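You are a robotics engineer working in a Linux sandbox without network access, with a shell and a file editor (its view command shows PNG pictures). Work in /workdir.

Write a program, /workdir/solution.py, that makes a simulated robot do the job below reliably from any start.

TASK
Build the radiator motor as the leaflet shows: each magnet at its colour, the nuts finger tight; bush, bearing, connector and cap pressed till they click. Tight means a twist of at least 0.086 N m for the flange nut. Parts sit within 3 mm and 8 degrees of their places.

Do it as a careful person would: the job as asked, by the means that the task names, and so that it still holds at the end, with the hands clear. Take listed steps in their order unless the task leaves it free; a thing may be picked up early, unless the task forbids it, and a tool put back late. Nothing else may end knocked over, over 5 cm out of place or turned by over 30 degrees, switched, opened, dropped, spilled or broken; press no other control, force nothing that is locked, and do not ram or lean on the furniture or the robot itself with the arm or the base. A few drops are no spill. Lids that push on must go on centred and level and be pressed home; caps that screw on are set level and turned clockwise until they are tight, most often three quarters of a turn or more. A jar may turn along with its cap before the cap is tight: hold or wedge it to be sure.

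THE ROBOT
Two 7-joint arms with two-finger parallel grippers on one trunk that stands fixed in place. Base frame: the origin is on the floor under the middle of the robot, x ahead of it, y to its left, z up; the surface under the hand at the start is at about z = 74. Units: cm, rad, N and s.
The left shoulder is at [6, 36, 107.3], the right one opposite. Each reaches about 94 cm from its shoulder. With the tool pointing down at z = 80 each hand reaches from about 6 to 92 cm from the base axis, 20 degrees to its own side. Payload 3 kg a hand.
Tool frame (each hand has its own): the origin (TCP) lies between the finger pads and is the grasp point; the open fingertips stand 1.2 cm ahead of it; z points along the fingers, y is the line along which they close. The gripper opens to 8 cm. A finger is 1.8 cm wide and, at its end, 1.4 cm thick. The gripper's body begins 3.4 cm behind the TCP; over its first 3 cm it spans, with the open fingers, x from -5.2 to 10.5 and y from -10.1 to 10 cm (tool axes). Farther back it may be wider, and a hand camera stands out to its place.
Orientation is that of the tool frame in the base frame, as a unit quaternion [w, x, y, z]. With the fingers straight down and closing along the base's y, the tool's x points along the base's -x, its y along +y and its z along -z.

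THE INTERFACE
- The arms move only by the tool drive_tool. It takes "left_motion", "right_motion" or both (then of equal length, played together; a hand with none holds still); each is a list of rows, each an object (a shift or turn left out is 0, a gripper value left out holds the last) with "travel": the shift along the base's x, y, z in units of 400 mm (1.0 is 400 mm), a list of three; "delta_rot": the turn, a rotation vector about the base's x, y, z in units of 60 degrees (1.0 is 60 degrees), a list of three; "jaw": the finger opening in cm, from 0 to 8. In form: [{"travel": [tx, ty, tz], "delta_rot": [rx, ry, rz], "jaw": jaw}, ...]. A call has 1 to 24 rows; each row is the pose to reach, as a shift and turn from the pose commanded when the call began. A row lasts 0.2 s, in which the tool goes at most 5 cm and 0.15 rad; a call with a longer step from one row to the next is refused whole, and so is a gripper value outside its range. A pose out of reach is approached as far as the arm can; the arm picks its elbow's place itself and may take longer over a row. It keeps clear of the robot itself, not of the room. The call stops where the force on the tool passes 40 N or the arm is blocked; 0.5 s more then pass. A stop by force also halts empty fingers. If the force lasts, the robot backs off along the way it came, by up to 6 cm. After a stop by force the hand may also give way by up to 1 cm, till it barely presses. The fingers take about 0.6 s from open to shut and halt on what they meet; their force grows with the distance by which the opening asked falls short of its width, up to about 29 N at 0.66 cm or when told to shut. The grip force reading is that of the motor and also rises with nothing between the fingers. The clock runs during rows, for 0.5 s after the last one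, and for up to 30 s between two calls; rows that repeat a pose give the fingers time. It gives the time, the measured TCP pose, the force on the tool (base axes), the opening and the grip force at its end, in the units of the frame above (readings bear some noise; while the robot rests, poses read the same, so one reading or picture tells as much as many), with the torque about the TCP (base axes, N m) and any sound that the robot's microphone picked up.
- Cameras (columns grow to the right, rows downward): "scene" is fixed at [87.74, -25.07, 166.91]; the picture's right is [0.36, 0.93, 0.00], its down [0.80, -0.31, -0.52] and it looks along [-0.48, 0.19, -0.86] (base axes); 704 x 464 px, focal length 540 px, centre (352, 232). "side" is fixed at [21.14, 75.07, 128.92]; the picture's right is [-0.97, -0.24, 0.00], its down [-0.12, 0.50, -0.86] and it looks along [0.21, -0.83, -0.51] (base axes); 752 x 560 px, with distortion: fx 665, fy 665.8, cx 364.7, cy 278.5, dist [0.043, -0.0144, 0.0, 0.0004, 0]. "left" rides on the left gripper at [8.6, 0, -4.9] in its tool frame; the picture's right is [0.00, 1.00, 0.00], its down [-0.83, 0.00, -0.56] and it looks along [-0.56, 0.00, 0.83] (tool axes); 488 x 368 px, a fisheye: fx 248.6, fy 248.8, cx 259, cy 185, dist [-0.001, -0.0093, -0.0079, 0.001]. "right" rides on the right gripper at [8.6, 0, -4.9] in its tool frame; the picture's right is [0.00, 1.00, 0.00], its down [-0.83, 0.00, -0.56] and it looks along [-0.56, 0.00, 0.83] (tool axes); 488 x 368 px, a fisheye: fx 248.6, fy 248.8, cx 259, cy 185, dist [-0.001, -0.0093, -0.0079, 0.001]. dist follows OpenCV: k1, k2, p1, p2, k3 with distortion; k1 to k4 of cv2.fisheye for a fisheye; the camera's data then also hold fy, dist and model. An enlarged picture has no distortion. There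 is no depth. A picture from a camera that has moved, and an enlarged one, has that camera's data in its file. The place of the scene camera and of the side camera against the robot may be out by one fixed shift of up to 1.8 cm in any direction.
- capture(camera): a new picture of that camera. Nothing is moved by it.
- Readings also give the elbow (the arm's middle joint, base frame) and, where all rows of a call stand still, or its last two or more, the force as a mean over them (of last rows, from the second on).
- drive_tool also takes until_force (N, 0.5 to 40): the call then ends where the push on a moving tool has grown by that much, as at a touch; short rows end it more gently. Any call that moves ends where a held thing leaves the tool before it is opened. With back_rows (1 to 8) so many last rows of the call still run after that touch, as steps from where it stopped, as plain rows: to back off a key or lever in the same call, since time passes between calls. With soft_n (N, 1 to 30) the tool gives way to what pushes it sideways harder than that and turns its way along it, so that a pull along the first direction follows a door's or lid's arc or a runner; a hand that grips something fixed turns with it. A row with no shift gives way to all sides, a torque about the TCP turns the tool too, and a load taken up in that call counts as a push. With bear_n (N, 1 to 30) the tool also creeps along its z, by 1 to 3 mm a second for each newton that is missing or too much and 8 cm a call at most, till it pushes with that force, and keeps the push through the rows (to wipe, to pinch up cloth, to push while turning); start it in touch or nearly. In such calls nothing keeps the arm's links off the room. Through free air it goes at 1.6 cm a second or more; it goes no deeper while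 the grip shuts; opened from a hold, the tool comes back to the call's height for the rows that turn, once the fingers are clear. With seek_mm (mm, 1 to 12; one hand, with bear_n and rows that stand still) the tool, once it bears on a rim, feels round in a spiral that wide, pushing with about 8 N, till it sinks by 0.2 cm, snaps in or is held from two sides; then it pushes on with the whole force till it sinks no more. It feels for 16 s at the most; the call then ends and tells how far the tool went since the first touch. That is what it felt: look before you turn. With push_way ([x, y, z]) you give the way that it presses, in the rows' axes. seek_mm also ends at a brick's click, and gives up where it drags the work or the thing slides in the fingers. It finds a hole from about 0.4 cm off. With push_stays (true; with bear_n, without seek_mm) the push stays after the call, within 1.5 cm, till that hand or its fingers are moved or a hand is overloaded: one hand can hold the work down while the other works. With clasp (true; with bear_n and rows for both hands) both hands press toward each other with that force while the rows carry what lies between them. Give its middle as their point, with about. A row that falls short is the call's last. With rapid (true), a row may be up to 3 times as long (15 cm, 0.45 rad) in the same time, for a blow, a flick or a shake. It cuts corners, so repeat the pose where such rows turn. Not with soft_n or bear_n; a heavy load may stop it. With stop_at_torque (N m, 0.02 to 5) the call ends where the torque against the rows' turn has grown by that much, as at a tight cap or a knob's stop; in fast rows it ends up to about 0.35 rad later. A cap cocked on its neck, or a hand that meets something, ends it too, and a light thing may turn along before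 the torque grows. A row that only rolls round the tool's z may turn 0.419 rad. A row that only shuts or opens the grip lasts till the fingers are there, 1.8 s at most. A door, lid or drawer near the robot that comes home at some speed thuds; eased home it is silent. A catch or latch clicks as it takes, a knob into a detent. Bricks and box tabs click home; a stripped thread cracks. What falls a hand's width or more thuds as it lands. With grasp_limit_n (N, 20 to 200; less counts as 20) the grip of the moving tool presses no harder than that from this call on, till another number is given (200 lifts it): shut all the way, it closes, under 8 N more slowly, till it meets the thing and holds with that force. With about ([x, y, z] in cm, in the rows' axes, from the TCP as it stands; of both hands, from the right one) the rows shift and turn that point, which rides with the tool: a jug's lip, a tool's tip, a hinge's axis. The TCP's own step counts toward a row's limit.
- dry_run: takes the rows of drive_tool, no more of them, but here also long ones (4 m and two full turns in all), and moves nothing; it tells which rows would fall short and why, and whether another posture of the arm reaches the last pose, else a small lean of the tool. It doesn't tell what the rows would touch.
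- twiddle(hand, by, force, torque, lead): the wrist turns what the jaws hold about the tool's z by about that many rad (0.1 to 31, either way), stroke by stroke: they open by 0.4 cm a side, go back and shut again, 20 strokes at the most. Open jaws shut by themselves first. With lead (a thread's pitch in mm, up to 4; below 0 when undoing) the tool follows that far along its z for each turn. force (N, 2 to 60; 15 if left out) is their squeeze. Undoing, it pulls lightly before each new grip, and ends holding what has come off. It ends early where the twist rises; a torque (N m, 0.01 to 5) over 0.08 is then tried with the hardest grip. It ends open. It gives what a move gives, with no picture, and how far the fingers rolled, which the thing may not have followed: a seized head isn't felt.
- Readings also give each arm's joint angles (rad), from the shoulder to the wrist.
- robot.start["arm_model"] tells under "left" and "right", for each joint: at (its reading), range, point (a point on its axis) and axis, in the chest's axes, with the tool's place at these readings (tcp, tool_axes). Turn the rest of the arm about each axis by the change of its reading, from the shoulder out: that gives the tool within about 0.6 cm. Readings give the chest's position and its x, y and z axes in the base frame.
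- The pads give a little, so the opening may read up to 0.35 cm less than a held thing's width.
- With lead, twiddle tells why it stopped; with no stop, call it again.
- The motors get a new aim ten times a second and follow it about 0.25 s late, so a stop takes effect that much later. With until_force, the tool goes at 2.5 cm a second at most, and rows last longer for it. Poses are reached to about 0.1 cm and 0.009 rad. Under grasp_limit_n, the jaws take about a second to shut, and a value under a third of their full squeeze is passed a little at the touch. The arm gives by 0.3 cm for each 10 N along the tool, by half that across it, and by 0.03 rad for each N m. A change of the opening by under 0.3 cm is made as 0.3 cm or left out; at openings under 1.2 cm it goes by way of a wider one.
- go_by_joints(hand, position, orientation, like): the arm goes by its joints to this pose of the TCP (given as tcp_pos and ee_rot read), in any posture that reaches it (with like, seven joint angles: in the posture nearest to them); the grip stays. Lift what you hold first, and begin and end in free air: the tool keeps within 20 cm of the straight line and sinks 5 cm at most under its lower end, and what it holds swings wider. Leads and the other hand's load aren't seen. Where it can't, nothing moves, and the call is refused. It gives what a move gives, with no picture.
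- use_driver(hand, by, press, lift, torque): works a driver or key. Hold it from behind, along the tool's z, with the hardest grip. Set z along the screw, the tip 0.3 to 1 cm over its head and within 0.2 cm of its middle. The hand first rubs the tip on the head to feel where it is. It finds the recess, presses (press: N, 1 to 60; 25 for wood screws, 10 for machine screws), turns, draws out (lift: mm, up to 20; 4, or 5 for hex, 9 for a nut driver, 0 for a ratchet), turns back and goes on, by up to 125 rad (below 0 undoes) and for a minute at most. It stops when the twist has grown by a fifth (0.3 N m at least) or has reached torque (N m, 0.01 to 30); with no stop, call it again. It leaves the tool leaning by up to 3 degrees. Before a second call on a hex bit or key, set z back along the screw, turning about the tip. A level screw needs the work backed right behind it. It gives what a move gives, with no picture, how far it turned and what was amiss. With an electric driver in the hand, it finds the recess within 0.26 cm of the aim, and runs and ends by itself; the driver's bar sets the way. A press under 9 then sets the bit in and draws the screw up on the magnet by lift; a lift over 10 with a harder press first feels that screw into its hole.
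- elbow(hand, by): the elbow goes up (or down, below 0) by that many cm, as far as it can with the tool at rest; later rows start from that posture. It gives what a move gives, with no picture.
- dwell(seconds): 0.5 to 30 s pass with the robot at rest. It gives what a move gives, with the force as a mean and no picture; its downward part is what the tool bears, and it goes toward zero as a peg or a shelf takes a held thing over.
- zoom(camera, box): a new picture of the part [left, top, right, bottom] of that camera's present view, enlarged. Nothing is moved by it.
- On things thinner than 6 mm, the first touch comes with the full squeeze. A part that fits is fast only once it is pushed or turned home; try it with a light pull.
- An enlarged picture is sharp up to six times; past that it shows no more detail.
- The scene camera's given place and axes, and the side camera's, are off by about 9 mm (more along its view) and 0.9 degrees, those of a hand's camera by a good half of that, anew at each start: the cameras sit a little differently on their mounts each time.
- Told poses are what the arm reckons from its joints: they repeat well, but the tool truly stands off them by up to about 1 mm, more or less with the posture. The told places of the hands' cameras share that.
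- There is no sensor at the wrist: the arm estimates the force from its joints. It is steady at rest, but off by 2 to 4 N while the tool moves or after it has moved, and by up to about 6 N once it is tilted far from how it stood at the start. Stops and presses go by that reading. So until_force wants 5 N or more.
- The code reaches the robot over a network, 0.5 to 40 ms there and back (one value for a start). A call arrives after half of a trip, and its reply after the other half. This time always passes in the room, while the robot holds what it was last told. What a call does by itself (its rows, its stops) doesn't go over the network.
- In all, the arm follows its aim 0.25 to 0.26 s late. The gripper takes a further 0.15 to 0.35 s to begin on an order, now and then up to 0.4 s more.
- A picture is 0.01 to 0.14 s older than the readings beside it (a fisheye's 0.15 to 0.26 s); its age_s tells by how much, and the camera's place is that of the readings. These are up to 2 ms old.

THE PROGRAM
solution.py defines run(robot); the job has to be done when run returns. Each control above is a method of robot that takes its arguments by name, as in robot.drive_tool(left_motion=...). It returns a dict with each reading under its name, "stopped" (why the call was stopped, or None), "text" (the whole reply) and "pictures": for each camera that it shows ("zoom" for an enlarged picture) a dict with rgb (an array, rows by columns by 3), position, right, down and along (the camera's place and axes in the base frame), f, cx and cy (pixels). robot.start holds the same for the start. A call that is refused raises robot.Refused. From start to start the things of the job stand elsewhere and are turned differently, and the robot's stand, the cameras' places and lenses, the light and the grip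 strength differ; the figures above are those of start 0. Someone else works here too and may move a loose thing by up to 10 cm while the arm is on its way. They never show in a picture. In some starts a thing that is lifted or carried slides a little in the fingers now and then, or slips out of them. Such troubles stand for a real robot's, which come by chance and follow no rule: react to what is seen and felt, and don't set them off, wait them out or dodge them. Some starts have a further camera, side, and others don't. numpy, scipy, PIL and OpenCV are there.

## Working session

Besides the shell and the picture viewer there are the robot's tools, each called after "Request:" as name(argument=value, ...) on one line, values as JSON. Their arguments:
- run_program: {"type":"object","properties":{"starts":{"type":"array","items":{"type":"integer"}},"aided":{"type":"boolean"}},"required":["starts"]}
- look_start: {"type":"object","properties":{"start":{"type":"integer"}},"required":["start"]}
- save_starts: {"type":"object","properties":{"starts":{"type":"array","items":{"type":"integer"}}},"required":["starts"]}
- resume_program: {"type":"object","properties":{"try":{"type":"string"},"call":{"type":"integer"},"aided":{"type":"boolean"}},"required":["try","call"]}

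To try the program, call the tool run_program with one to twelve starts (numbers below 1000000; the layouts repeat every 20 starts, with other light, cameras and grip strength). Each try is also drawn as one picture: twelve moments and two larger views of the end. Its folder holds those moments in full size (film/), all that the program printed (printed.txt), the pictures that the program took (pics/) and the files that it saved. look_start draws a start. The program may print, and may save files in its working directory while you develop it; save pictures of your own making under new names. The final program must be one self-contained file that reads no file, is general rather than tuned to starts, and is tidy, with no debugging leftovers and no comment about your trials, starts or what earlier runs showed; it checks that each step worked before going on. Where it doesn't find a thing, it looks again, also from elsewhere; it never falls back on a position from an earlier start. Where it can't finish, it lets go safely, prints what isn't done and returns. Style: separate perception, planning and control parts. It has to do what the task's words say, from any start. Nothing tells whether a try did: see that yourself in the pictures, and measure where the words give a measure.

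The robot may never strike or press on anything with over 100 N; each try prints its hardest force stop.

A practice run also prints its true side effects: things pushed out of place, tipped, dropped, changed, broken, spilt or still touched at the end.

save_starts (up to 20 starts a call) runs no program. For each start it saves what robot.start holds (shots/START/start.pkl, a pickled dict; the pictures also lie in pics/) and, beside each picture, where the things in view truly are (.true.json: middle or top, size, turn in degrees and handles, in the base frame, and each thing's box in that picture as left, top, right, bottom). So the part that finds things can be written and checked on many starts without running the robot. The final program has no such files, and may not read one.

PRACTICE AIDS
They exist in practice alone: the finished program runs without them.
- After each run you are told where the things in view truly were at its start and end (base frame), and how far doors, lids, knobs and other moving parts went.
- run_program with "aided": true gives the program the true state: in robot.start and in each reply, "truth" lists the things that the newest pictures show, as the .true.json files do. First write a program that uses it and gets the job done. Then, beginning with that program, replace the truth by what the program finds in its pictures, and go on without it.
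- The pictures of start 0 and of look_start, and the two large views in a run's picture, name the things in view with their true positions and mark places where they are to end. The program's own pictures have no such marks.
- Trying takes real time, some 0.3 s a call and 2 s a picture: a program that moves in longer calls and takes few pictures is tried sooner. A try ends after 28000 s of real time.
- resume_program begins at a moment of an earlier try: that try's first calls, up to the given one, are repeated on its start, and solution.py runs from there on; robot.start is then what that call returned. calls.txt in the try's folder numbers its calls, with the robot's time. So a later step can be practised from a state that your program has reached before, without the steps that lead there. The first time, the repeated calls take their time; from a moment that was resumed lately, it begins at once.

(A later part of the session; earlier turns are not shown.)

```bash
cd /workdir; for s in 174 160 162 165 168 161; do echo "== $s: $(grep -c Fitted runs/030_start$s/notes.txt) drawn $(grep -c 'drawn in' runs/030_start$s/notes.txt)"; done; grep -v "no way" runs/030_start160/notes.txt | awk '/Fitted: nut/{c++} c>=4' | cut -c1-210
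```

```text
== 174: 20 drawn 8
== 160: 18 drawn 20
== 162: 20 drawn 12
== 165: 20 drawn 10
== 168: 20 drawn 14
== 161: 20 drawn 18
[859 v172] >> Fitted: nut.
[863 v173] found cap [ 42.9 -47.6  74.6] t0 0.61;
[864 v174] top cap [ 42.94 -47.65  74.03   0.     0.     0.08] 0
[868 v175] two cap [ 42.97 -47.64  74.04   0.     0.     0.14] [0.03 0.01 0.   0.   0.   0.06] 0.61
[870 v175] at grasp [0.04 0.03 0.02] [-1.2  1.1  1.3] [30.14 -0.    0.  ]
[872 v175] shut 2.97 11.3 [-1.1  1.   1.1]
[874 v175] >> The cap did not go in: the right arm was stopped: stopped in row 6 (right hand): the held thing left the tool; the commanded pose is now the measured one.
[877 v176] found cap [ 42.9 -47.7  74.6] t0 0.61;
[878 v177] top cap [ 42.9  -47.76  74.04   0.     0.     0.08] 0
[882 v178] two cap [ 42.93 -47.74  74.03   0.     0.     0.14] [ 0.03  0.01 -0.    0.    0.    0.06] 0.61
[886 v178] at grasp [-0.    0.02 -0.01] [ 0.1  0.9 -0.2] [30.14 -0.    0.  ]
[888 v178] shut 2.97 11.2 [-0.7  0.8  0.4]
[890 v178] >> The cap did not go in: the right arm was stopped: stopped in row 6 (right hand): the held thing left the tool; the commanded pose is now the measured one.
[893 v179] found cap [ 39.5 -45.   74.6] t0 0.62;
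[894 v180] top cap [ 39.47 -44.94  75.06 176.94   3.05  -0.19] 177
[896 v180] stand up 4.0 [92.11 40.    0.23] [ 40.04 -33.07  77.52] [ 90. -36.   0.]
[899 v181] two cap [  39.5   -45.02   75.02 -174.93   -1.01    4.07] [ 0.03  0.07  0.04  8.1  -2.44  1.24] 0.55
[901 v181] stand up 4.0 [-59.39  -8.     0.24] [ 40.61 -31.    77.6 ] [60. 56.  0.]
[905 v182] two cap [  39.5   -45.02   75.12 -179.93   -1.35    0.14] [-0.01 -0.   -0.1  -4.97  2.54 -0.2 ] 0.56
[910 v182] at grasp [-0.01  0.05 -0.06] [-0.5  0.5 -1. ] [-59.13 -13.58  -0.04]
[912 v182] shut 2.97 10.9 [-1.3 -0.1  1.6]
[914 v182] swung right [10.89, -39.0, 139.4] [ 0.15 -0.09 -0.47  2.81 -0.72  0.3   1.4 ] [ 0.03  0.   -0.03 -0.    0.    0.    0.  ] [0.03 0.  ]
[915 v182] swung right [11.21, -37.62, 139.5] [-0.27 -0.09 -0.02  2.82 -0.62  0.28  1.33] [ 0.02  0.01 -0.02 -0.    0.    0.   -0.  ] [0.03 0.  ]
[918 v182] put down [ 0.01  0.02 -0.05] [0.7 3.5 1.5]
[924 v183] found cap [ 39.4 -33.6  75.4] t175 0.58;
[925 v184] top cap [  39.34  -33.64   75.91 -178.56   -0.59   -1.03] 178
[927 v184] stand up 4.0 [60.49 40.    0.18] [ 40.04 -33.1   77.58] [ 90. -36.   0.]
[930 v185] two cap [ 39.33 -33.64  75.88 179.31  -0.44   7.52] [-0.01  0.01  0.03 -1.98  4.14  0.59] 0.68
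[932 v185] stand up 4.0 [179.47 -24.     0.56] [ 41.22 -31.31  77.37] [30. 52.  0.]
[936 v186] two cap [  39.31  -33.65   76.01 -179.83    0.26   -1.8 ] [-0.01  0.01 -0.12  0.68 -3.65 -0.1 ] 0.62
[942 v186] at grasp [ 0.01  0.02 -0.06] [1.  2.1 1.2] [179.92 -27.65  -0.18]
[944 v186] shut 2.97 10.4 [-0.1  3.4  4.1]
[949 v186] put down [-0.04  0.03 -0.01] [2.4 2.4 4.8]
[955 v187] found cap [ 38.4 -33.3  75.4] t176 0.53;
[956 v188] top cap [  38.31  -33.31   75.89 -179.01    0.19    1.61] 179
[958 v188] stand up 4.0 [134.86 -28.     0.04] [ 40.04 -30.8   77.23] [90. 52.  0.]
[961 v189] two cap [ 38.29 -33.28  76.01 179.38  -0.46   1.42] [-0.03 -0.03 -0.12 -1.59  1.94  0.17] 0.57
[966 v189] at grasp [-0.03  0.03  0.01] [ 0.5 -0.5  4.2] [134.81 -25.5   -0.24]
[968 v189] shut 2.97 11.6 [-0.4  0.2  4. ]
[972 v189] put down [-0.    0.01  0.07] [0.4 2.7 0.8]
[978 v190] found cap [ 40.6 -33.8  75.4] t176 0.61;
[979 v191] top cap [ 40.54 -33.81  75.92 178.4   -0.39   2.25] 178
[981 v191] stand up 4.0 [134.7  -28.     0.11] [ 41.21 -31.99  77.21] [ 0. 52.  0.]
[984 v192] two cap [ 40.51 -33.79  75.96 179.33  -0.24   1.38] [-0.03 -0.02 -0.04  0.92 -0.57 -0.09] 0.58
[990 v192] at grasp [0.02 0.05 0.02] [0.7 0.3 2.2] [134.93 -29.05  -0.18]
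[992 v192] shut 2.97 11.3 [0.8 0.3 2.1]
[996 v192] put down [-0.01  0.05  0.03] [2.2 3.2 1.7]
[1002 v193] found cap [ 37.9 -32.2  75.5] t0 0.54;
[1003 v194] top cap [  37.9   -32.19   75.93 -178.82    3.54    7.06] 175
[1005 v194] stand up 4.0 [162.59 -28.     0.32] [ 42.73 -28.8   77.37] [60. 52.  0.]
[1008 v195] two cap [ 37.86 -32.2   75.98 179.73  -3.68   1.61] [-0.05  0.01 -0.05 -1.12  5.57  0.08] 0.61
[1014 v195] at grasp [-0.01  0.01 -0.06] [ 0.7 -0.4  3. ] [162.69 -22.33  -0.08]
[1016 v195] shut 2.9 10.6 [ 0.1 -0.2  3. ]
[1018 v195] >> The cap has to be taken again: the fingers did not close on it as planned.
[1022 v196] found cap [ 37.9 -32.2  75.5] t0 0.53;
[1023 v197] top cap [  37.89  -32.23   75.94 -178.87   -5.1    -8.43] 175
[1025 v197] stand up 4.0 [183.61 -24.    -0.77] [ 42.72 -28.81  77.36] [60. 52.  0.]
[1029 v198] two cap [  37.88  -32.22   76.01 -179.79   -5.11   -2.58] [-0.   -0.01 -0.07 -0.63 -3.77  0.  ] 0.62
[1032 v198] at grasp [-0.   -0.01  0.04] [0.2 1.3 2.4] [183.29 -27.77  -0.08]
[1034 v198] shut 2.97 11.5 [0.2 1.3 2.8]
[1035 v198] drawn in [ 37.91 -32.24  79.88] [-0.04  0.22  0.14  2.62 -0.    0.79 -3.09]
[1036 v198] drawn in [ 39.6  -32.23  79.88] [-0.04  0.24  0.14  2.58 -0.01  0.8  -3.09]
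[1040 v198] put down [ 0.06 -0.05  0.06] [0.4 3.  1.9]
[1045 v198] swung right [22.7, -27.79, 134.11] [ 0.46  0.35  0.    2.22 -0.45  1.4  -0.3 ] [-0. -0.  0. -0.  0. -0. -0.] [0.06 0.  ]
[1047 v199] found cap [ 41.2 -31.9  75.4] t175 0.57;
[1048 v200] top cap [ 41.22 -31.89  75.93 172.52   0.28   0.73] 173
[1050 v200] stand up 4.0 [ 90.42 -24.    -0.51] [ 43.15 -27.34  77.3 ] [30. 52.  0.]
[1053 v201] two cap [ 41.23 -31.89  76.   178.29   0.51   0.32] [ 0.01  0.01 -0.07  5.77 -0.26 -0.14] 0.61
[1059 v201] at grasp [ 0.02 -0.08  0.04] [-0.3 -1.1  0.5] [ 90.45 -29.77  -0.23]
[1061 v201] shut 2.94 12.1 [ 0.  -1.3  0.7]
[1065 v201] put down [ 0.03 -0.02 -0.04] [1.3 3.2 2.1]
[1071 v202] found cap [ 40.6 -29.6  75.5] t175 0.55;
[1072 v203] top cap [  40.47  -29.58   75.89 -178.36   -0.73   -0.44] 178
[1074 v203] stand up 4.0 [ 90.62 -28.    -0.33] [ 42.04 -26.79  77.23] [90. 52.  0.]
[1077 v204] two cap [ 40.49 -29.55  75.98 178.97   0.74  -0.04] [ 0.02 -0.03 -0.08 -2.67 -0.32 -0.01] 0.55
[1079 v204] at grasp [-0.03 -0.01  0.03] [ 0.8 -0.4  0.8] [ 90.46 -25.33   0.03]
[1081 v204] shut 2.97 11.1 [ 0.8 -0.3  1.1]
[1085 v204] put down [-0.03 -0.03  0.03] [0.1 3.8 1.3]
[1091 v205] found cap [ 42.1 -30.1  75.4] t176 0.61;
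[1092 v206] top cap [ 42.03 -30.06  75.91 178.37  -2.75  -2.26] 178
[1094 v206] stand up 4.0 [ 72.7  -28.     1.09] [ 45.25 -29.99  77.25] [ 0. 52.  0.]
[1097 v207] two cap [  42.03  -30.05   75.97 -177.74    3.03   -1.08] [ 0.   -0.01 -0.06  3.86  2.09  0.17] 0.56
[1102 v207] at grasp [0.03 0.07 0.02] [ 0.6 -3.3  1.5] [ 73.08 -32.27  -0.07]
[1104 v207] shut 3.01 10.8 [-0.5 -2.4  2.8]
[1108 v207] put down [ 0.01 -0.03  0.02] [3.5 4.3 4.1]
[1114 v208] found cap [ 41.8 -30.4  75.5] t0 0.55;
[1115 v209] top cap [  41.8   -30.46   75.92 -178.68    3.71    6.26] 176
[1117 v209] stand up 4.0 [131.38 -31.98   2.46] [ 45.14 -31.35  77.6 ] [30. 56.  0.]
[1120 v210] two cap [  41.77  -30.45   76.04 -179.78    3.58    0.18] [-0.04 -0.01 -0.12 -0.91  3.91 -0.1 ] 0.57
[1125 v210] at grasp [0.06 0.   0.02] [-0.1  0.5  3. ] [132.74 -28.59  -0.05]
[1127 v210] shut 2.94 11.4 [0.6 0.4 4.6]
[1131 v210] put down [-0.    0.04 -0.02] [2.7 4.6 1.8]
[1137 v211] found cap [ 42.3 -33.5  75.4] t175 0.54;
[1138 v212] top cap [  42.28  -33.43   75.87 -178.02   -2.02    3.15] 177
[1140 v212] stand up 4.0 [136.29 -32.     0.03] [ 47.14 -27.35  77.29] [30. 52.  0.]
[1143 v213] two cap [ 42.25 -33.41  76.   179.31   1.75   1.34] [-0.03 -0.02 -0.13 -2.66  2.85  0.18] 0.57
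[1147 v213] at grasp [-0.04 -0.01  0.02] [-0.2  0.1  1.5] [136.18 -28.11  -0.13]
[1149 v213] shut 2.97 11.4 [0.2 0.3 1.6]
[1153 v213] put down [-0.06  0.04  0.04] [2.2 3.9 2.5]
[1158 v213] swung right [28.5, -28.99, 130.0] [ 0.3   0.55  0.01  1.87 -0.17  1.62 -0.14] [-0.01  0.    0.01 -0.01  0.    0.01  0.01] [0.06 0.01]
[1160 v214] found cap [ 44.  -28.6  75.5] t0 0.52;
[1161 v215] top cap [ 44.03 -28.6   75.93 178.57  -3.95  -7.79] 175
[1163 v215] stand up 4.0 [ 12.46 -24.     0.01] [ 45.38 -26.84  77.34] [120.  52.   0.]
[1164 v215] swung right [20.7, -29.49, 135.72] [ 0.58  0.27 -0.32  2.21 -0.04  1.15 -0.22] [-0.03 -0.    0.03 -0.   -0.01  0.    0.01] [0.01 0.  ]
[1167 v216] two cap [  44.05  -28.59   76.02 -179.41    4.85    2.12] [ 0.01 -0.01 -0.09  1.83  3.6   0.52] 0.62
[1170 v216] at grasp [ 0.01 -0.01  0.01] [ 0.3 -1.5  0.4] [ 11.46 -27.94   0.92]
[1172 v216] shut 2.94 11.2 [ 0.3 -1.5  0.8]
[1172 v216] >> The cap has to be taken again: there is no free way for the right hand.
[1172 v216] >> The part was not set down as planned: there is no free spot within reach.
[1172 v216] >> The part was not set down as planned: there is no free spot within reach.
[1173 v216] put down [0.   0.   0.08] [ 0.4 -1.2  4. ]
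[1177 v216] swung right [14.9, -25.01, 136.7] [ 1.4   0.25 -0.98  2.57  2.02  0.11 -1.73] [-0.02 -0.    0.02 -0.   -0.    0.    0.  ] [0.07 0.  ]
[1178 v216] drift right 22.0 [ 2.15  0.94 -2.29  2.69  0.69  1.26 -0.64] [-0.11 -0.63  0.05  2.75  0.04  1.02 -0.09]
[1181 v217] found cap [ 44.1 -28.6  75.5] t0 0.59;
[1182 v218] top cap [  44.    -28.62   75.94 -178.91   -4.17  -10.25] 173
[1184 v218] stand up 4.0 [182.97 -24.    -0.65] [ 43.38 -24.84  77.33] [120.  52.   0.]
[1185 v218] swung right [18.28, -22.5, 134.39] [ 1.2   0.41 -0.95  2.28  0.22  1.11 -0.42] [-0.06 -0.03  0.05 -0.   -0.04 -0.01  0.03] [0.06 0.  ]
[1187 v218] swung right [18.3, -28.88, 136.7] [ 0.83  0.21 -0.55  2.38 -0.09  0.95 -0.4 ] [ 0.02  0.02 -0.02 -0.01  0.02  0.01 -0.02] [0.03 0.01]
[1188 v218] swung right [19.2, -32.21, 136.9] [ 0.28  0.18 -0.    2.38 -0.22  0.96 -0.3 ] [ 0.    0.01 -0.   -0.01  0.    0.   -0.  ] [0.02 0.  ]
[1191 v219] two cap [  43.99  -28.64   76.   -179.74   -4.17   -1.78] [-0.    0.03 -0.07 -0.42 -5.43  0.02] 0.61
[1195 v219] at grasp [-0.03 -0.05 -0.02] [0.  2.6 3.4] [182.76 -29.43  -0.2 ]
[1197 v219] shut 2.94 10.5 [0.  2.5 3.4]
[1201 v219] put down [ 0.09 -0.07  0.  ] [1.5 2.4 0.5]
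[1207 v220] found cap [ 45.7 -27.7  75.5] t177 0.59;
[1208 v221] top cap [  45.59  -27.68   75.88 -177.63   -5.99  -11.59] 172
[1210 v221] stand up 4.0 [198.68 -24.     0.39] [ 46.68 -26.88  77.29] [60. 52.  0.]
[1214 v222] two cap [  45.59  -27.73   76.   -179.49   -6.08   -2.39] [ 0.01  0.04 -0.12 -1.3  -5.98 -0.02] 0.61
[1217 v222] at grasp [0.03 0.05 0.03] [0.6 2.8 2. ] [198.84 -30.11   0.08]
[1219 v222] shut 2.97 11.1 [1.  2.7 2.2]
[1221 v222] swung right [19.7, -32.82, 136.82] [ 0.23  0.19 -0.01  2.33 -0.05  1.15 -3.21] [ 0.01  0.   -0.01 -0.    0.   -0.   -0.  ] [0.02 0.  ]
[1224 v222] put down [ 0.03 -0.03 -0.02] [0.1 3.9 2.1]
[1230 v223] found cap [ 45.  -29.9  75.5] t175 0.57;
[1231 v224] top cap [ 44.92 -29.8   75.94 174.16   0.9   -0.66] 174
[1233 v224] stand up 4.0 [ 90.28 -32.     0.54] [ 46.04 -26.81  77.3 ] [90. 48.  0.]
[1236 v225] two cap [ 44.92 -29.79  75.99 178.96   0.61  -0.16] [ 0.   -0.01 -0.06  4.79  0.35  0.2 ] 0.5
[1238 v225] at grasp [0.04 0.05 0.04] [-0.2 -2.3  2. ] [ 90.31 -36.79   0.13]
[1240 v225] shut 2.94 11.7 [-0.1 -2.4  1.7]
[1244 v225] put down [0.03 0.02 0.03] [0.7 3.5 1.8]
[1250 v226] found cap [ 46.4 -27.7  76.9] t93 0.67;
[1251 v227] top cap [ 46.35 -28.05  76.95   0.77 126.47 127.39] 90
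[1253 v227] stand up 4.0 [89.3 48.  -0. ] [ 46.   -28.06  76.78] [ 60. -28.   0.]
[1256 v228] two cap [ 46.4  -27.21  77.02  89.95  -0.71  -0.72] [ -0.04   0.06   0.85  -0.   179.78   0.73] 0.64
[1258 v228] stand up 4.0 [ 89.09 -32.     0.  ] [ 46.08 -29.91  76.75] [60. 48.  0.]
[1262 v229] two cap [ 46.37 -28.04  77.     0.79 126.48 127.37] [  -0.02   -0.01    0.83    0.   -179.79   -0.7 ] 0.55
[1264 v229] stand up 4.0 [89.29 48.   -0.  ] [ 46.   -28.06  76.79] [ 60. -28.   0.]
[1268 v230] two cap [ 46.39 -27.19  77.05  89.94  -0.71  -0.72] [ -0.01   0.04   0.84   0.   179.79   0.72] 0.63
[1270 v230] stand up 4.0 [ 89.09 -32.     0.  ] [ 46.08 -29.91  76.75] [60. 48.  0.]
[1274 v231] two cap [ 46.36 -28.03  77.     0.79 126.48 127.37] [  -0.01   -0.05    0.84   -0.   -179.79   -0.72] 0.54
[1276 v231] stand up 4.0 [89.29 48.   -0.  ] [ 46.   -28.06  76.79] [ 60. -28.   0.]
[1280 v232] two cap [ 46.4  -27.19  77.04  89.95  -0.73  -0.74] [ -0.03   0.03   0.84   0.   179.78   0.7 ] 0.62
[1282 v232] stand up 4.0 [ 89.07 -32.     0.  ] [ 46.08 -29.91  76.75] [60. 48.  0.]
[1286 v233] two cap [ 46.36 -28.03  77.     0.78 126.48 127.37] [  -0.03   -0.03    0.84   -0.   -179.77   -0.71] 0.54
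[1288 v233] stand up 4.0 [89.29 48.   -0.  ] [ 46.   -28.06  76.79] [ 60. -28.   0.]
[1292 v234] two cap [ 46.43 -27.19  77.05  89.99  -0.7   -0.7 ] [ -0.06   0.03   0.84   0.   179.81   0.64] 0.63
[1294 v234] stand up 4.0 [ 89.11 -32.     0.  ] [ 46.08 -29.91  76.75] [60. 48.  0.]
[1298 v235] two cap [ 46.41 -28.04  77.02   0.78 126.48 127.37] [  -0.     -0.03    0.85   -0.   -179.81   -0.64] 0.54
[1300 v235] stand up 4.0 [89.29 48.   -0.  ] [ 46.   -28.06  76.79] [ 60. -28.   0.]
[1304 v236] two cap [ 46.4  -27.19  77.05  89.99  -0.71  -0.72] [  0.02   0.02   0.85   0.   179.8    0.64] 0.62
[1306 v236] stand up 4.0 [ 89.09 -32.     0.  ] [ 46.08 -29.91  76.75] [60. 48.  0.]
[1310 v237] two cap [ 46.37 -28.03  77.     0.79 126.48 127.37] [  -0.02   -0.05    0.85   -0.   -179.8    -0.64] 0.54
[1312 v237] stand up 4.0 [89.29 48.   -0.  ] [ 46.   -28.06  76.79] [ 60. -28.   0.]
[1316 v238] two cap [ 46.39 -27.2   77.05  89.96  -0.72  -0.73] [ -0.02   0.04   0.83   0.   179.78   0.68] 0.63
[1318 v238] stand up 4.0 [ 89.08 -32.     0.  ] [ 46.08 -29.91  76.75] [60. 48.  0.]
[1322 v239] two cap [ 46.37 -28.04  77.02   0.78 126.48 127.37] [  -0.01   -0.03    0.84   -0.   -179.78   -0.69] 0.53
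[1324 v239] stand up 4.0 [89.29 48.   -0.  ] [ 46.   -28.06  76.79] [ 60. -28.   0.]
[1328 v240] two cap [ 46.39 -27.2   77.03  89.95  -0.74  -0.75] [ -0.01   0.01   0.84  -0.   179.75   0.7 ] 0.63
[1328 v240] TRACE Traceback (most recent call last):
  File "solution.py", line 2771, in _build2
    try: _build(self)
         ~~~~~~^^^^^^
  File "solution.py", line 2555, in build
    self.add(name, seats)
    ~~~~~~~~^^^^^^^^^^^^^
  File "solution.py", line 2573, in add
    hold = self.handler.fetch(name, seats)
  File "solution.py", line 2372, in fetch
    raise Trouble(f"the {name} could not be taken")
<run_path>.Trouble: the cap could not be taken

[1328 v240] >> Stopped: the cap could not be taken. Not fitted: 1 x cap, 1 x connector.
[1330 v240] cpu 291 t 2564.3 MB 396
```

View /workdir/runs/030_start160/film.png

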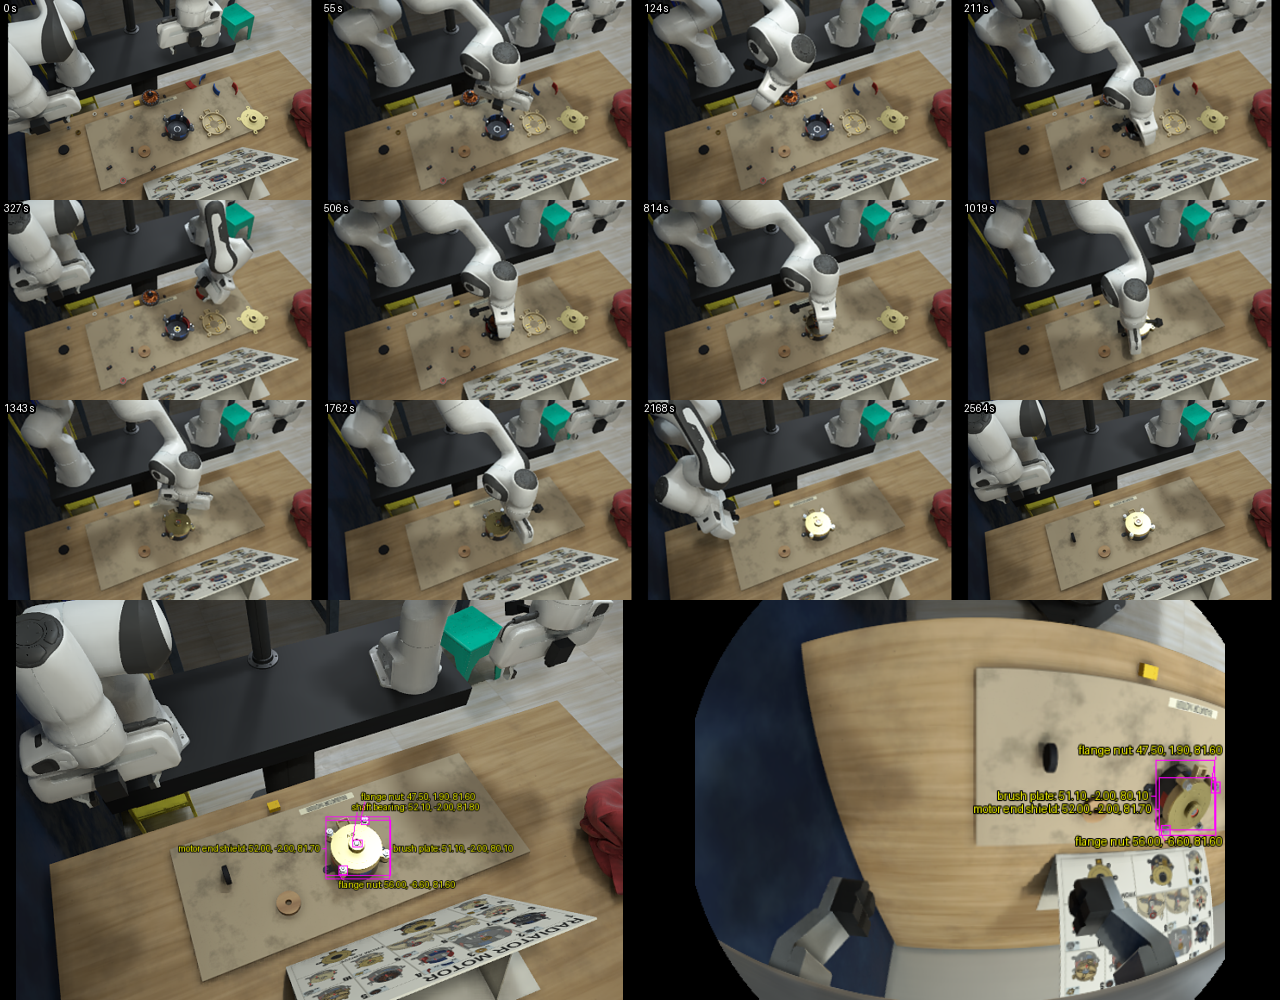

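```bash
cd /workdir; export OMP_NUM_THREADS=1; python3 vv.py 030_start160 4 330 174 184 185 188 226 227 228 229 230 231 197 198; ls *.py | tr '\n' ' '; grep -n "def locate" -A62 src/e_find.py; grep -n "def release_leans" -B2 -A22 src/f_plan.py; grep -n "REVERSIBLE\|\"cap\"\|^CAP" src/*.py
```

```text
base.py dbg.py dev.py e1.py e100.py e101.py e102.py e103.py e2.py e3.py e50.py e51.py ed.py final.py mont.py mosaic.py rp.py solution.py t1.py t10.py t11.py t12.py t12b.py t13.py t14.py t15.py t16.py t17.py t18.py t19.py t2.py t20.py t21.py t22.py t23.py t24.py t25.py t26.py t27.py t28.py t3.py t30.py t31.py t32.py t33.py t34.py t35.py t36.py t37.py t38.py t39.py t4.py t40.py t40b.py t5.py t50.py t51.py t6.py t7.py t8.py t9.py truth.py vv.py x.py x_survey.py 177:def locate(views, kind, spot, reach, bench, others=(), known=None):
178-    """The fit of a part near a spot that the views give most evidence for.
179-
180-    The first view leads the search; a pose already known is kept unless another is clearly better.
181-    """
182-    shape, view = SHAPES[kind], views[0]
183-    grain = max(0.05, 0.015 * shape.radius)
184-    for _ in range(2):
185-        starts = ranked((score, T, doubt) for poses, doubt in resting_poses(kind, spot, bench, view.eye)
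186-                        for score, T in search(view, shape, poses, reach, others, grain)[:6 if shape.radius > 6 else 2])
187-        spot, before = apply(starts[0][1], shape.middle) if starts else spot, spot
188-        if flat_distance(spot, before) * shape.radius < 0.15 * np.linalg.norm(spot - view.eye):
189-            break  # near enough to the first spot for the perspective to have been right
190-    starts = [(0, landed(shape, T, bench, view.eye), doubt)
191-              for score, T, doubt in starts[:8] if score > 0.6 * starts[0][0]]
192-    if kind in MARKINGS:
193-        starts += [(0, overturned(shape, T), doubt) for _, T, doubt in starts[:2]]
194-    if known is not None:
195-        starts.append((0.1, known, 0.0 if known[2, 2] > 0.99995 else 0.1))
196-    fits = []
197-    for favour, T, doubt in starts:
198-        found = fit(views, shape, T, (1, 1, 0.05 + doubt), (doubt, doubt, 0.3), 3 * grain, others)
199-        marking = sum(MARKINGS[kind](v, found.pose) for v in views) if kind in MARKINGS else 0
200-        fits.append((found.evidence + abs(found.evidence) * (favour - 0.5 * doubt) + marking, found))
201-    return ranked(fits)[0][1] if fits else None
202-
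203-
204-def blurred(image, sigma):
205-    """A wide Gaussian blur, done on a smaller copy."""
206-    factor = min(1.0, 2 / sigma)
207-    small = cv2.resize(image, None, fx=factor, fy=factor, interpolation=cv2.INTER_AREA)
208-    small = cv2.GaussianBlur(small, (0, 0), sigma * factor, borderType=cv2.BORDER_CONSTANT)
209-    return cv2.resize(small, image.shape[1::-1])
210-
211-
212-def disc(radius):
213-    return cv2.getStructuringElement(cv2.MORPH_ELLIPSE, (2 * int(round(radius)) + 1,) * 2)
214-
215-
216-def grown(mask, radius):
217-    """The mask made wider by so many cells, or narrower if that is negative."""
218-    return (cv2.dilate if radius > 0 else cv2.erode)(mask.astype(np.uint8), disc(abs(radius))) > 0
219-
220-
221-class Scan:
222-    """A view, at half its resolution, split into bare ground and what stands out from it."""
223-
224-    def __init__(self, view, bench):
225-        self.view, self.bench = view, bench
226-        self.rays = view.ray(pixel_grid(view, 2))
227-        drop = np.minimum(self.rays[..., 2:], -0.05)
228-        top, self.places = (view.eye + self.rays * (bench.housing[2, 3] - depth - view.eye[2]) / drop
229-                            for depth in (0, MAT_HEIGHT))
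230-        self.scale = view.scale(top[len(top) // 2, len(top) // 2]) / 2
231-        self.spread = (self.scale * (top - view.eye) @ view.camera[:3, 2] * 2 / view.f) ** 2
232-        x, y, _ = np.moveaxis(bench.local(self.places), -1, 0)
233-        self.open = (x > TABLE_FRONT + 0.3) & (x < 45) & (y > TABLE_RIGHT + 0.6) & (y < 70) & (self.rays[..., 2] < -0.3)
234-        self.hide(bench.fixtures()[:-1] + [(fingers(view.opening), view.tool), (PALM, view.tool)], 0.35)
235-        small = cv2.resize(view.rgb, self.open.shape[::-1], interpolation=cv2.INTER_AREA)
236-        red, green, blue = np.moveaxis(np.log(cv2.GaussianBlur(small, (0, 0), max(0.6, 0.03 * self.scale)) + 8), -1, 0)
237-        self.tint = np.stack([red - blue, green - (red + blue) / 2], -1)
238-        oddness = self.balance(np.maximum(bench.mat_depth(top), bench.mat_depth(self.places)))
239-        self.odd = grown(grown(oddness > 3, -0.09 * self.scale), 0.09 * self.scale)
593-
594-
595:def release_leans(width):
596-    return [(lean, attitude(0, lean), least_height(attitude(0, lean), width)) for lean in np.arange(-40, 61, 4) * DEG]
597-
598-
599-def pad_places(R, touch, lowest, rises):
600-    """Tool poses of attitude R, a rise over height lowest, with the share of the touch points that the pads cover."""
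601-    for offset, rise in itertools.product((-0.6, -0.3, 0, 0.3, 0.6), rises):
602-        tcp = touch.mean(0) + offset * R[:, 0] - 0.3 * R[:, 2]
603-        tool = pose(tcp + R[:, 2] * (max(lowest - tcp[2], 0) + rise) / R[2, 2], R)
604-        on_pad = apply(inverse(tool), touch)
605-        inset = np.min([0.9 - np.abs(on_pad[:, 0]), TIP - on_pad[:, 2], on_pad[:, 2] + 0.55], axis=0)
606-        cover = np.clip(inset / 0.3, 0, 1).mean()
607-        if cover > 0.06 and inset.max() > 0.16:
608-            yield tool, cover
src/b_shapes.py:90:    "cap": Shape(bevelled(0, 2.0, 1.0, 0, 0.11), [arc(1.62, 0)], 0.08),
src/b_shapes.py:93:REVERSIBLE = ("bush", "spacer", "bearing", "magnet")
src/d_know.py:33:        if self.kind in REVERSIBLE and self.tilt > np.pi / 2:
src/e_find.py:97:            "cap": (("grey",), 2.6), "stand": (("wood",), 3.5)}),
src/e_find.py:112:    "cap": [(LEVEL, 1, 1), (OVER, 1, 1), (ON_SIDE, 360, 15)],
src/f_plan.py:331:    "cap": grips_from_above(0.2, 4.0, ROUND),
src/f_plan.py:342:    "nut": Way(0.91, 0.74), "cap": Way(0.8, 0.66), "connector": Way(0.9, 0.68),
src/f_plan.py:344:SNAP_FITS = ("bush", "bearing", "cap", "connector")
src/f_plan.py:345:SOFT = ("cap",)
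src/f_plan.py:347:TOPPLE = {"magnet": 13, "nut": 40, "bush": 40, "spacer": 40, "bearing": 40, "cap": 40}
src/f_plan.py:364:            ("cap", [pose(6.8 * Z)]),
src/f_plan.py:376:    elif thing.kind in ("bush", "spacer", "bearing", "nut", "cap"):
src/f_plan.py:486:            if self.thing.kind in REVERSIBLE:
```

View /workdir/pics/v.png

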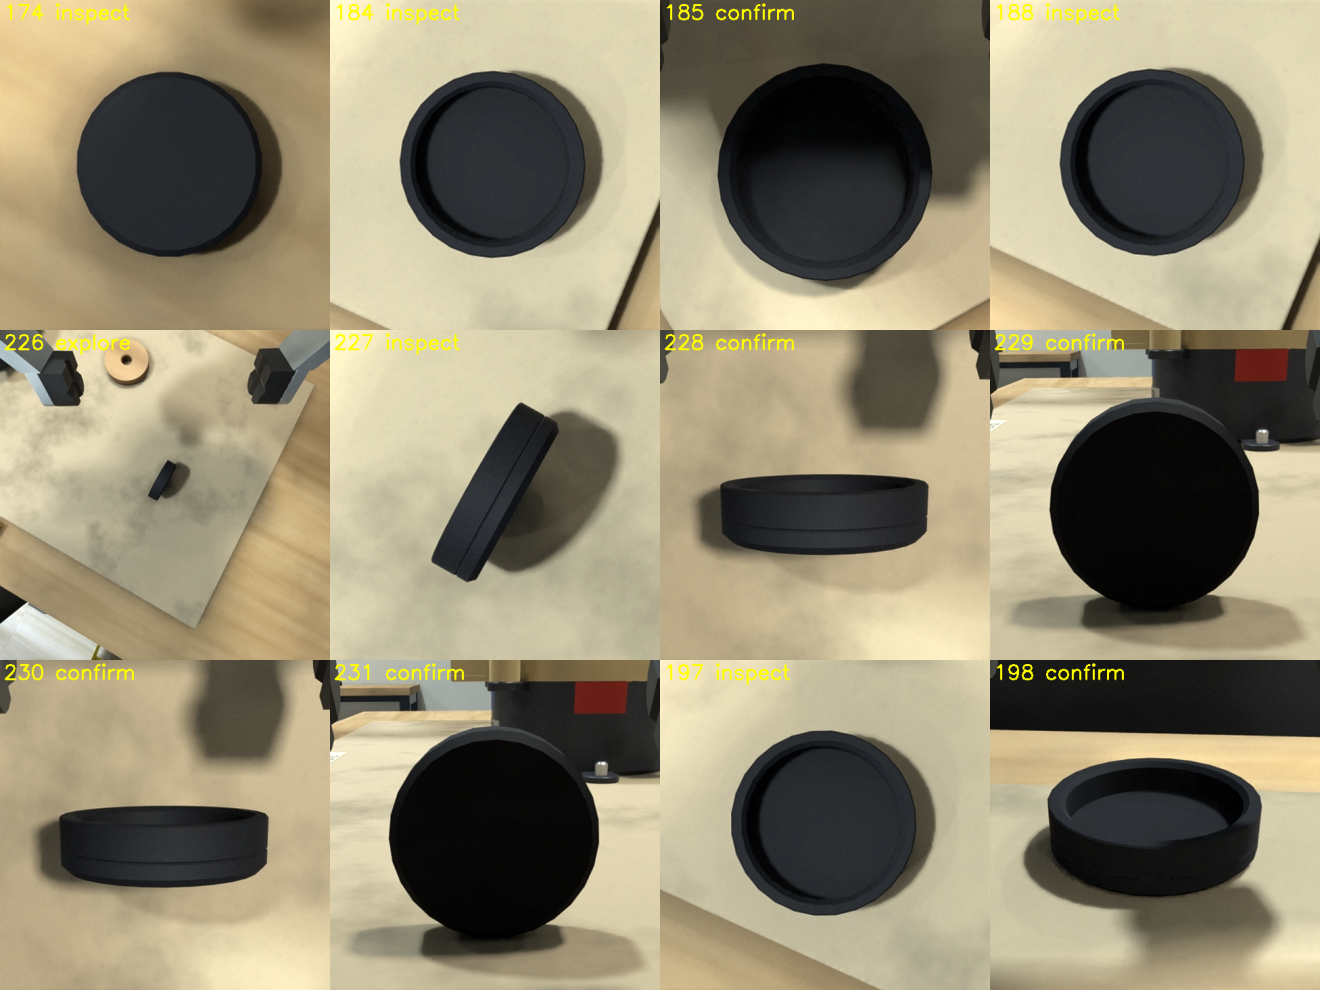

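Request:
save_starts(starts=[160])

```text
shots/160: start.pkl, pics/000_scene.true.json, pics/000_right.true.json, pics/000_left.true.json, pics/000_side.true.json
```

```bash
cd /workdir; grep "bench\|recalib" runs/030_start160/notes.txt; python3 rp.py 030_start160 914 925 | cut -c1-200; sed -n '915,926p' runs/030_start160/calls.txt | cut -c1-160; cat x_survey.py; sed -n 520,600p src/f_plan.py; sed -n 1,37p src/d_know.py; sed -n 55,95p src/b_shapes.py
```

```text
[18 v4] recalibrated left [52.13 -1.95 74.87 -0.01  0.07  0.11] [ 0.32 -0.41  0.14  0.49 -0.54  0.15]
[36 v9] recalibrated right [52.03 -1.98 74.98  0.01  0.16 -0.08] [0.11 0.28 0.08 0.35 0.54 0.34]
[40 v11] bench [52.03 -1.98 74.98  0.    0.    0.02] [67.88 -1.6  74.53  0.    0.   -1.93] [-0.1  -0.03  0.11] [1.5707963267948966, 4.71238898038469]
#914 go_by_joints {hand: right, position: [43.91, -45.68, 87.84302797767923], orientation: [0.10399235684264778, 0.49096391547826984, 0.862936 [43.9, -45.71, 87.84] [0.4, 0.4, -1.5] 2.97 [0.155, -0.09
#915 go_by_joints {hand: right, position: [43.91, -45.68, 87.84302797767923], orientation: [0.10399235684264778, 0.49096391547826984, 0.862936 [43.91, -45.67, 87.87] [0.3, 1.7, -0.2] 2.97 [-0.274, -0.
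#916 {right_motion: (21, [-3.21, 14.69, -0.03], None)} [40.78, -30.96, 87.88] [1.8, 3.6, 1.1] 2.97 [0.304, 0.267, 0.112, 2.354, -0.538, 1.433, -0.279] [21.2, -30.2, 135.59]
#917 {right_motion: (6, [-0.08, -0.02, -8.85], None)} [40.58, -31.05, 78.98] [0.2, 4.1, 1.5] 2.97 [0.305, 0.49, 0.091, 2.316, -0.593, 1.271, -0.182] [26.9, -28.6, 131.3]
#918 {right_motion: (7, [0.12, 0.07, -1.45], None), until_force: 7} [40.71, -30.96, 77.48] [0.7, 3.5, 1.5] 2.97 [0.307, 0.534, 0.087, 2.297, -0.6, 1.251, -0.168] [27.91, -28.31, 130.29]
#919 {right_motion: (2, [0.0, 0.0, 0.0], 4.79919921497141)} [40.71, -30.96, 77.48] [0.3, 3.3, 1.6] 4.76 [0.307, 0.534, 0.087, 2.297, -0.6, 1.25, -0.168] [27.91, -28.31, 130.29]
#920 {right_motion: (4, [1.44, 2.51, 1.97], None)} [42.13, -28.45, 79.52] [2.7, 1.8, 1.6] 4.76 [0.328, 0.52, 0.112, 2.236, -0.559, 1.328, -0.19] [27.31, -27.8, 130.7]
#921 dry_run {right_motion: (1, [1.84, -1.89, 9.14], None)}      every row is in reach
#922 {right_motion: (5, [0.0, 0.0, 7.39], None)} [42.16, -28.42, 86.88] [-0.1, 4.3, 0.5] 4.76 [0.323, 0.335, 0.129, 2.276, -0.518, 1.449, -0.265] [22.87, -29.2, 134.39]
#923 {right_motion: (9, [1.81, -1.92, 1.78], 8.0)} [44.05, -30.34, 88.67] [0.8, 3.6, 0.9] 7.94 [0.147, 0.106, 0.044, 2.429, -0.12, 1.093, -0.141] [17.3, -34.01, 137.9]
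#924 zoom {'ca
#925 zoom {'ca
915 1949.8 s go_by_joints
916 1954.5 s drive_tool
917 1956.3 s drive_tool
918 1958.2 s drive_tool
919 1959.5 s drive_tool
920 1960.9 s drive_tool
921 1961.0 s dry_run
922 1962.5 s drive_tool
923 1965.3 s drive_tool
924 1965.4 s zoom
925 1965.7 s zoom
926 1966.8 s dry_run

def run(robot):
    Scout.sweep = lambda *a, **k: None
    Builder(robot).scout.survey()
            moved = points + 3 * way
            into_edge = beside_mat and bench.mat_depth(moved).max() > depth + 0.2
            if into_edge or bench.local(moved)[:, 0].min() < TABLE_FRONT + 1.5:
                continue
            gaps = [self.space.gap(thing.shape, shifted(thing.pose, far * way), 3) for far in (0, 1, 3)]
            gain = gaps[2] + min(np.abs(bench.mat_depth(moved)).min(), 2) + 0.7 * way @ inward
            contact = thing.middle + ((points - thing.middle) @ way).min() * way
            for lean, yaw in itertools.product(vec(0, 20, -20, 40) * DEG, heading(way) + np.array(QUARTERS)):
                R = attitude(yaw, lean)
                finger = fingers(0).points @ R.T
                bottom = finger[:, 2].min()
                front = (finger[finger[:, 2] < bottom + 1] @ way).max()
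                first = pose((*(contact - (front + 0.6) * way)[:2], points[:, 2].min() + 0.2 - bottom), R)
                if self.merit(first, 0) is None and beside_mat and np.ptp(points[:, 2]) > MAT_HEIGHT + 0.5:
                    first = shifted(first, MAT_HEIGHT * Z)
                last = shifted(first, 3.6 * way)
                merits = self.merit(first, 0), self.merit(last, 0)
                if None not in merits and min(gaps[1:]) > gaps[0] - 0.1 and itself.room(first, 0) > 0.1:
                    options.append((gain + min(merits) - lean ** 2, first, last))
        return ranked(options)

    def free_spots(self):
        """Places on the mat on this arm's side, roomiest first."""
        housing = self.bench.housing
        post = Shape([ring(0, 0.3, 0.1, 4)], spacing=0.5)
        spots = [apply(housing, (x, self.sign * y, 0)) for x in np.arange(-12, 5, 2.0) for y in np.arange(4, 32, 2.0)]
        wanted = max(6.5, self.thing.shape.radius + 2)

        def room(spot):
            return min([self.space.gap(post, pose(spot), wanted)]
                       + [flat_distance(spot, place) + 1 for place in self.bench.puzzles])

        return ranked((room(spot) - 0.03 * flat_distance(spot, self.thing.middle), spot)
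                      for spot in spots if flat_distance(spot, SHOULDERS[self.sign]) > 33)

    def prospects(self, T, seats):
        """The part at rest after being let go at pose T, and good grips that then seat it or stand it up."""
        axis = np.abs(T[2, :3]).argmax()
        R = turn_between(T[:3, axis] * np.sign(T[2, axis]), Z) @ T[:3, :3]
        place = vec(*T[:2, 3], self.bench.housing[2, 3] + depth_below(R, self.thing.shape.points))
        then = copy.copy(self)
        then.thing = Thing(self.thing.name, pose(place, R)).righted()
        options = then.direct_grips(seats) if axis == 2 else then.tipping_grips()
        return then.thing, [grip for merit, grip, *_ in options if merit > -2.5]

    def set_downs(self, grip, lean, height):
        """Tool poses at which to let go of the part on the mat, good ones first."""
        middle = apply(inverse(grip.tool), self.thing.shape.middle)
        for _, spot in self.free_spots()[:40:3]:
            options = []
            for yaw in ROUND[::2]:
                R = attitude(yaw, lean)
                tool = pose(spot - (R @ middle) * (1, 1, 0) + height * Z, R)
                merit = self.merit(tool, grip.opened + 0.6)
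                if merit is not None and self.space.gap(self.thing.shape, tool @ inverse(grip.tool), 1) >= 1:
                    options.append((merit, tool))
            yield from (tool for _, tool in ranked(options)[:4])


def alike(tool, others, distance, angle):
    """Whether a tool pose comes that near to one of the others."""
    offsets = [inverse(other) @ tool for other in others]
    return any(np.linalg.norm(T[:3, 3]) < distance and np.linalg.norm(turn_of(T[:3, :3])) < angle for T in offsets)


def unlike(options, thing, tools):
    """The options (merit, grip, ...) whose grips come near none of these tool poses."""
    return [option for option in options if not alike(thing.pose @ option[1].tool, tools, 1, 14 * DEG)]


def least_height(R, width):
    """How high over the ground the TCP has to stay, in attitude R with the fingers open round that width."""
    return max(depth_below(R, fingers(width + 0.8).points) + 0.13, depth_below(R, HAND.points) + 0.55)


def release_leans(width):
    return [(lean, attitude(0, lean), least_height(attitude(0, lean), width)) for lean in np.arange(-40, 61, 4) * DEG]


def pad_places(R, touch, lowest, rises):
    """Tool poses of attitude R, a rise over height lowest, with the share of the touch points that the pads cover."""


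# =============================================================================
# Perception: what is known about the bench
# =============================================================================

COUNTS = {"red magnet": 2, "blue magnet": 2, "brush": 4, "nut": 4}  # of the others there is one each


def overturned(shape, T):
    """The pose in which a shape takes the same room as at T, but the other way up."""
    return T @ pose(2 * shape.middle[2] * Z) @ spin(np.pi, X)


class Thing:
    """A part as it was last seen, with the pictures that showed it."""

    def __init__(self, name, T, score=0.0, views=()):
        self.name, self.pose, self.score, self.views = name, T, score, list(views)
        self.kind = name.split()[-1]
        self.shape = SHAPES[self.kind]

    @property
    def middle(self):
        return apply(self.pose, self.shape.middle)

    @property
    def tilt(self):
        return angle_between(self.pose[:3, 2], Z)

    def righted(self):
        """The thing with its own z upward, if it is the same either way up."""
        if self.kind in REVERSIBLE and self.tilt > np.pi / 2:
            self.pose = overturned(self.shape, self.pose)
        return self


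def shield_shape():
    solids = [ring(0.875, 5.05, 0.17, 0.25), ring(0.875, 1.61, 0.25, 1.57), plain(ring(0.9, 5.0, 0, 0.2))]
    for a, stud in zip(STUD_ANGLES, STUDS):
        solids += [ring(0.335, 0.82, 0.17, 0.25, stud[:2]), plain(block((4.9, 5.5), (-0.55, 0.55), (0, 0.25), a))]
    return Shape(solids, spacing=0.14)


def armature_shape():
    return Shape([ring(0, 3.97, 1.45, 3.43), plain(ring(0, 2.0, 3.43, 3.95)), plain(ring(0, 0.5, 0, 1.45)),
                  ring(0, 1.365, 4.0, 5.38), ring(0, 1.3, 5.38, 5.43),
                  ring(0, 0.497, 5.43, 6.91), ring(0, 0.42, 6.91, 7.0)], spacing=0.1)


def connector_shape():
    return Shape([block((-0.69, 0.69), (-0.985, 0.985), (0, 2.6))],
                 outline(0.69, 0.985, 2.0) + outline(0.495, 0.75, 2.6), 0.07)


def nut_shape():
    corners = [(0.7 * bearing(k * np.pi / 3))[:2] for k in range(6)]
    return Shape([prism(corners, 0.11, 0.89), ring(0, 0.78, 0, 0.11)], [arc(0.33, 0.89), arc(0.33, 0)], 0.05)


SHAPES = {
    "housing": housing_shape(),
    "plate": plate_shape(),
    "shield": shield_shape(),
    "armature": armature_shape(),
    "nut": nut_shape(),
    "magnet": Shape([ring(4.2, 4.71, 0, 2.88, (-MAGNET_CENTRE, 0), (-0.62, 0.62))]),
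    "brush": Shape([block((-1.01, 1.01), (-0.44, 0.44), (0, 1.04)), ring(0, 0.195, 1.04, 1.1)], spacing=0.05),
    "connector": connector_shape(),
    "bush": Shape(bevelled(0.51, 0.995, 1.0, 0.13, 0.07), spacing=0.06),
    "spacer": Shape(bevelled(0.52, 0.85, 0.6, 0.06, 0.04), spacing=0.05),
    "bearing": Shape(bevelled(0.51, 1.295, 0.8, 0.05, 0.06), [arc(0.72, 0.8), arc(1.06, 0.8)], 0.08),
    "cap": Shape(bevelled(0, 2.0, 1.0, 0, 0.11), [arc(1.62, 0)], 0.08),
    "stand": Shape([ring(0.65, 2.4, 0, 1.1)]),
}
REVERSIBLE = ("bush", "spacer", "bearing", "magnet")
```

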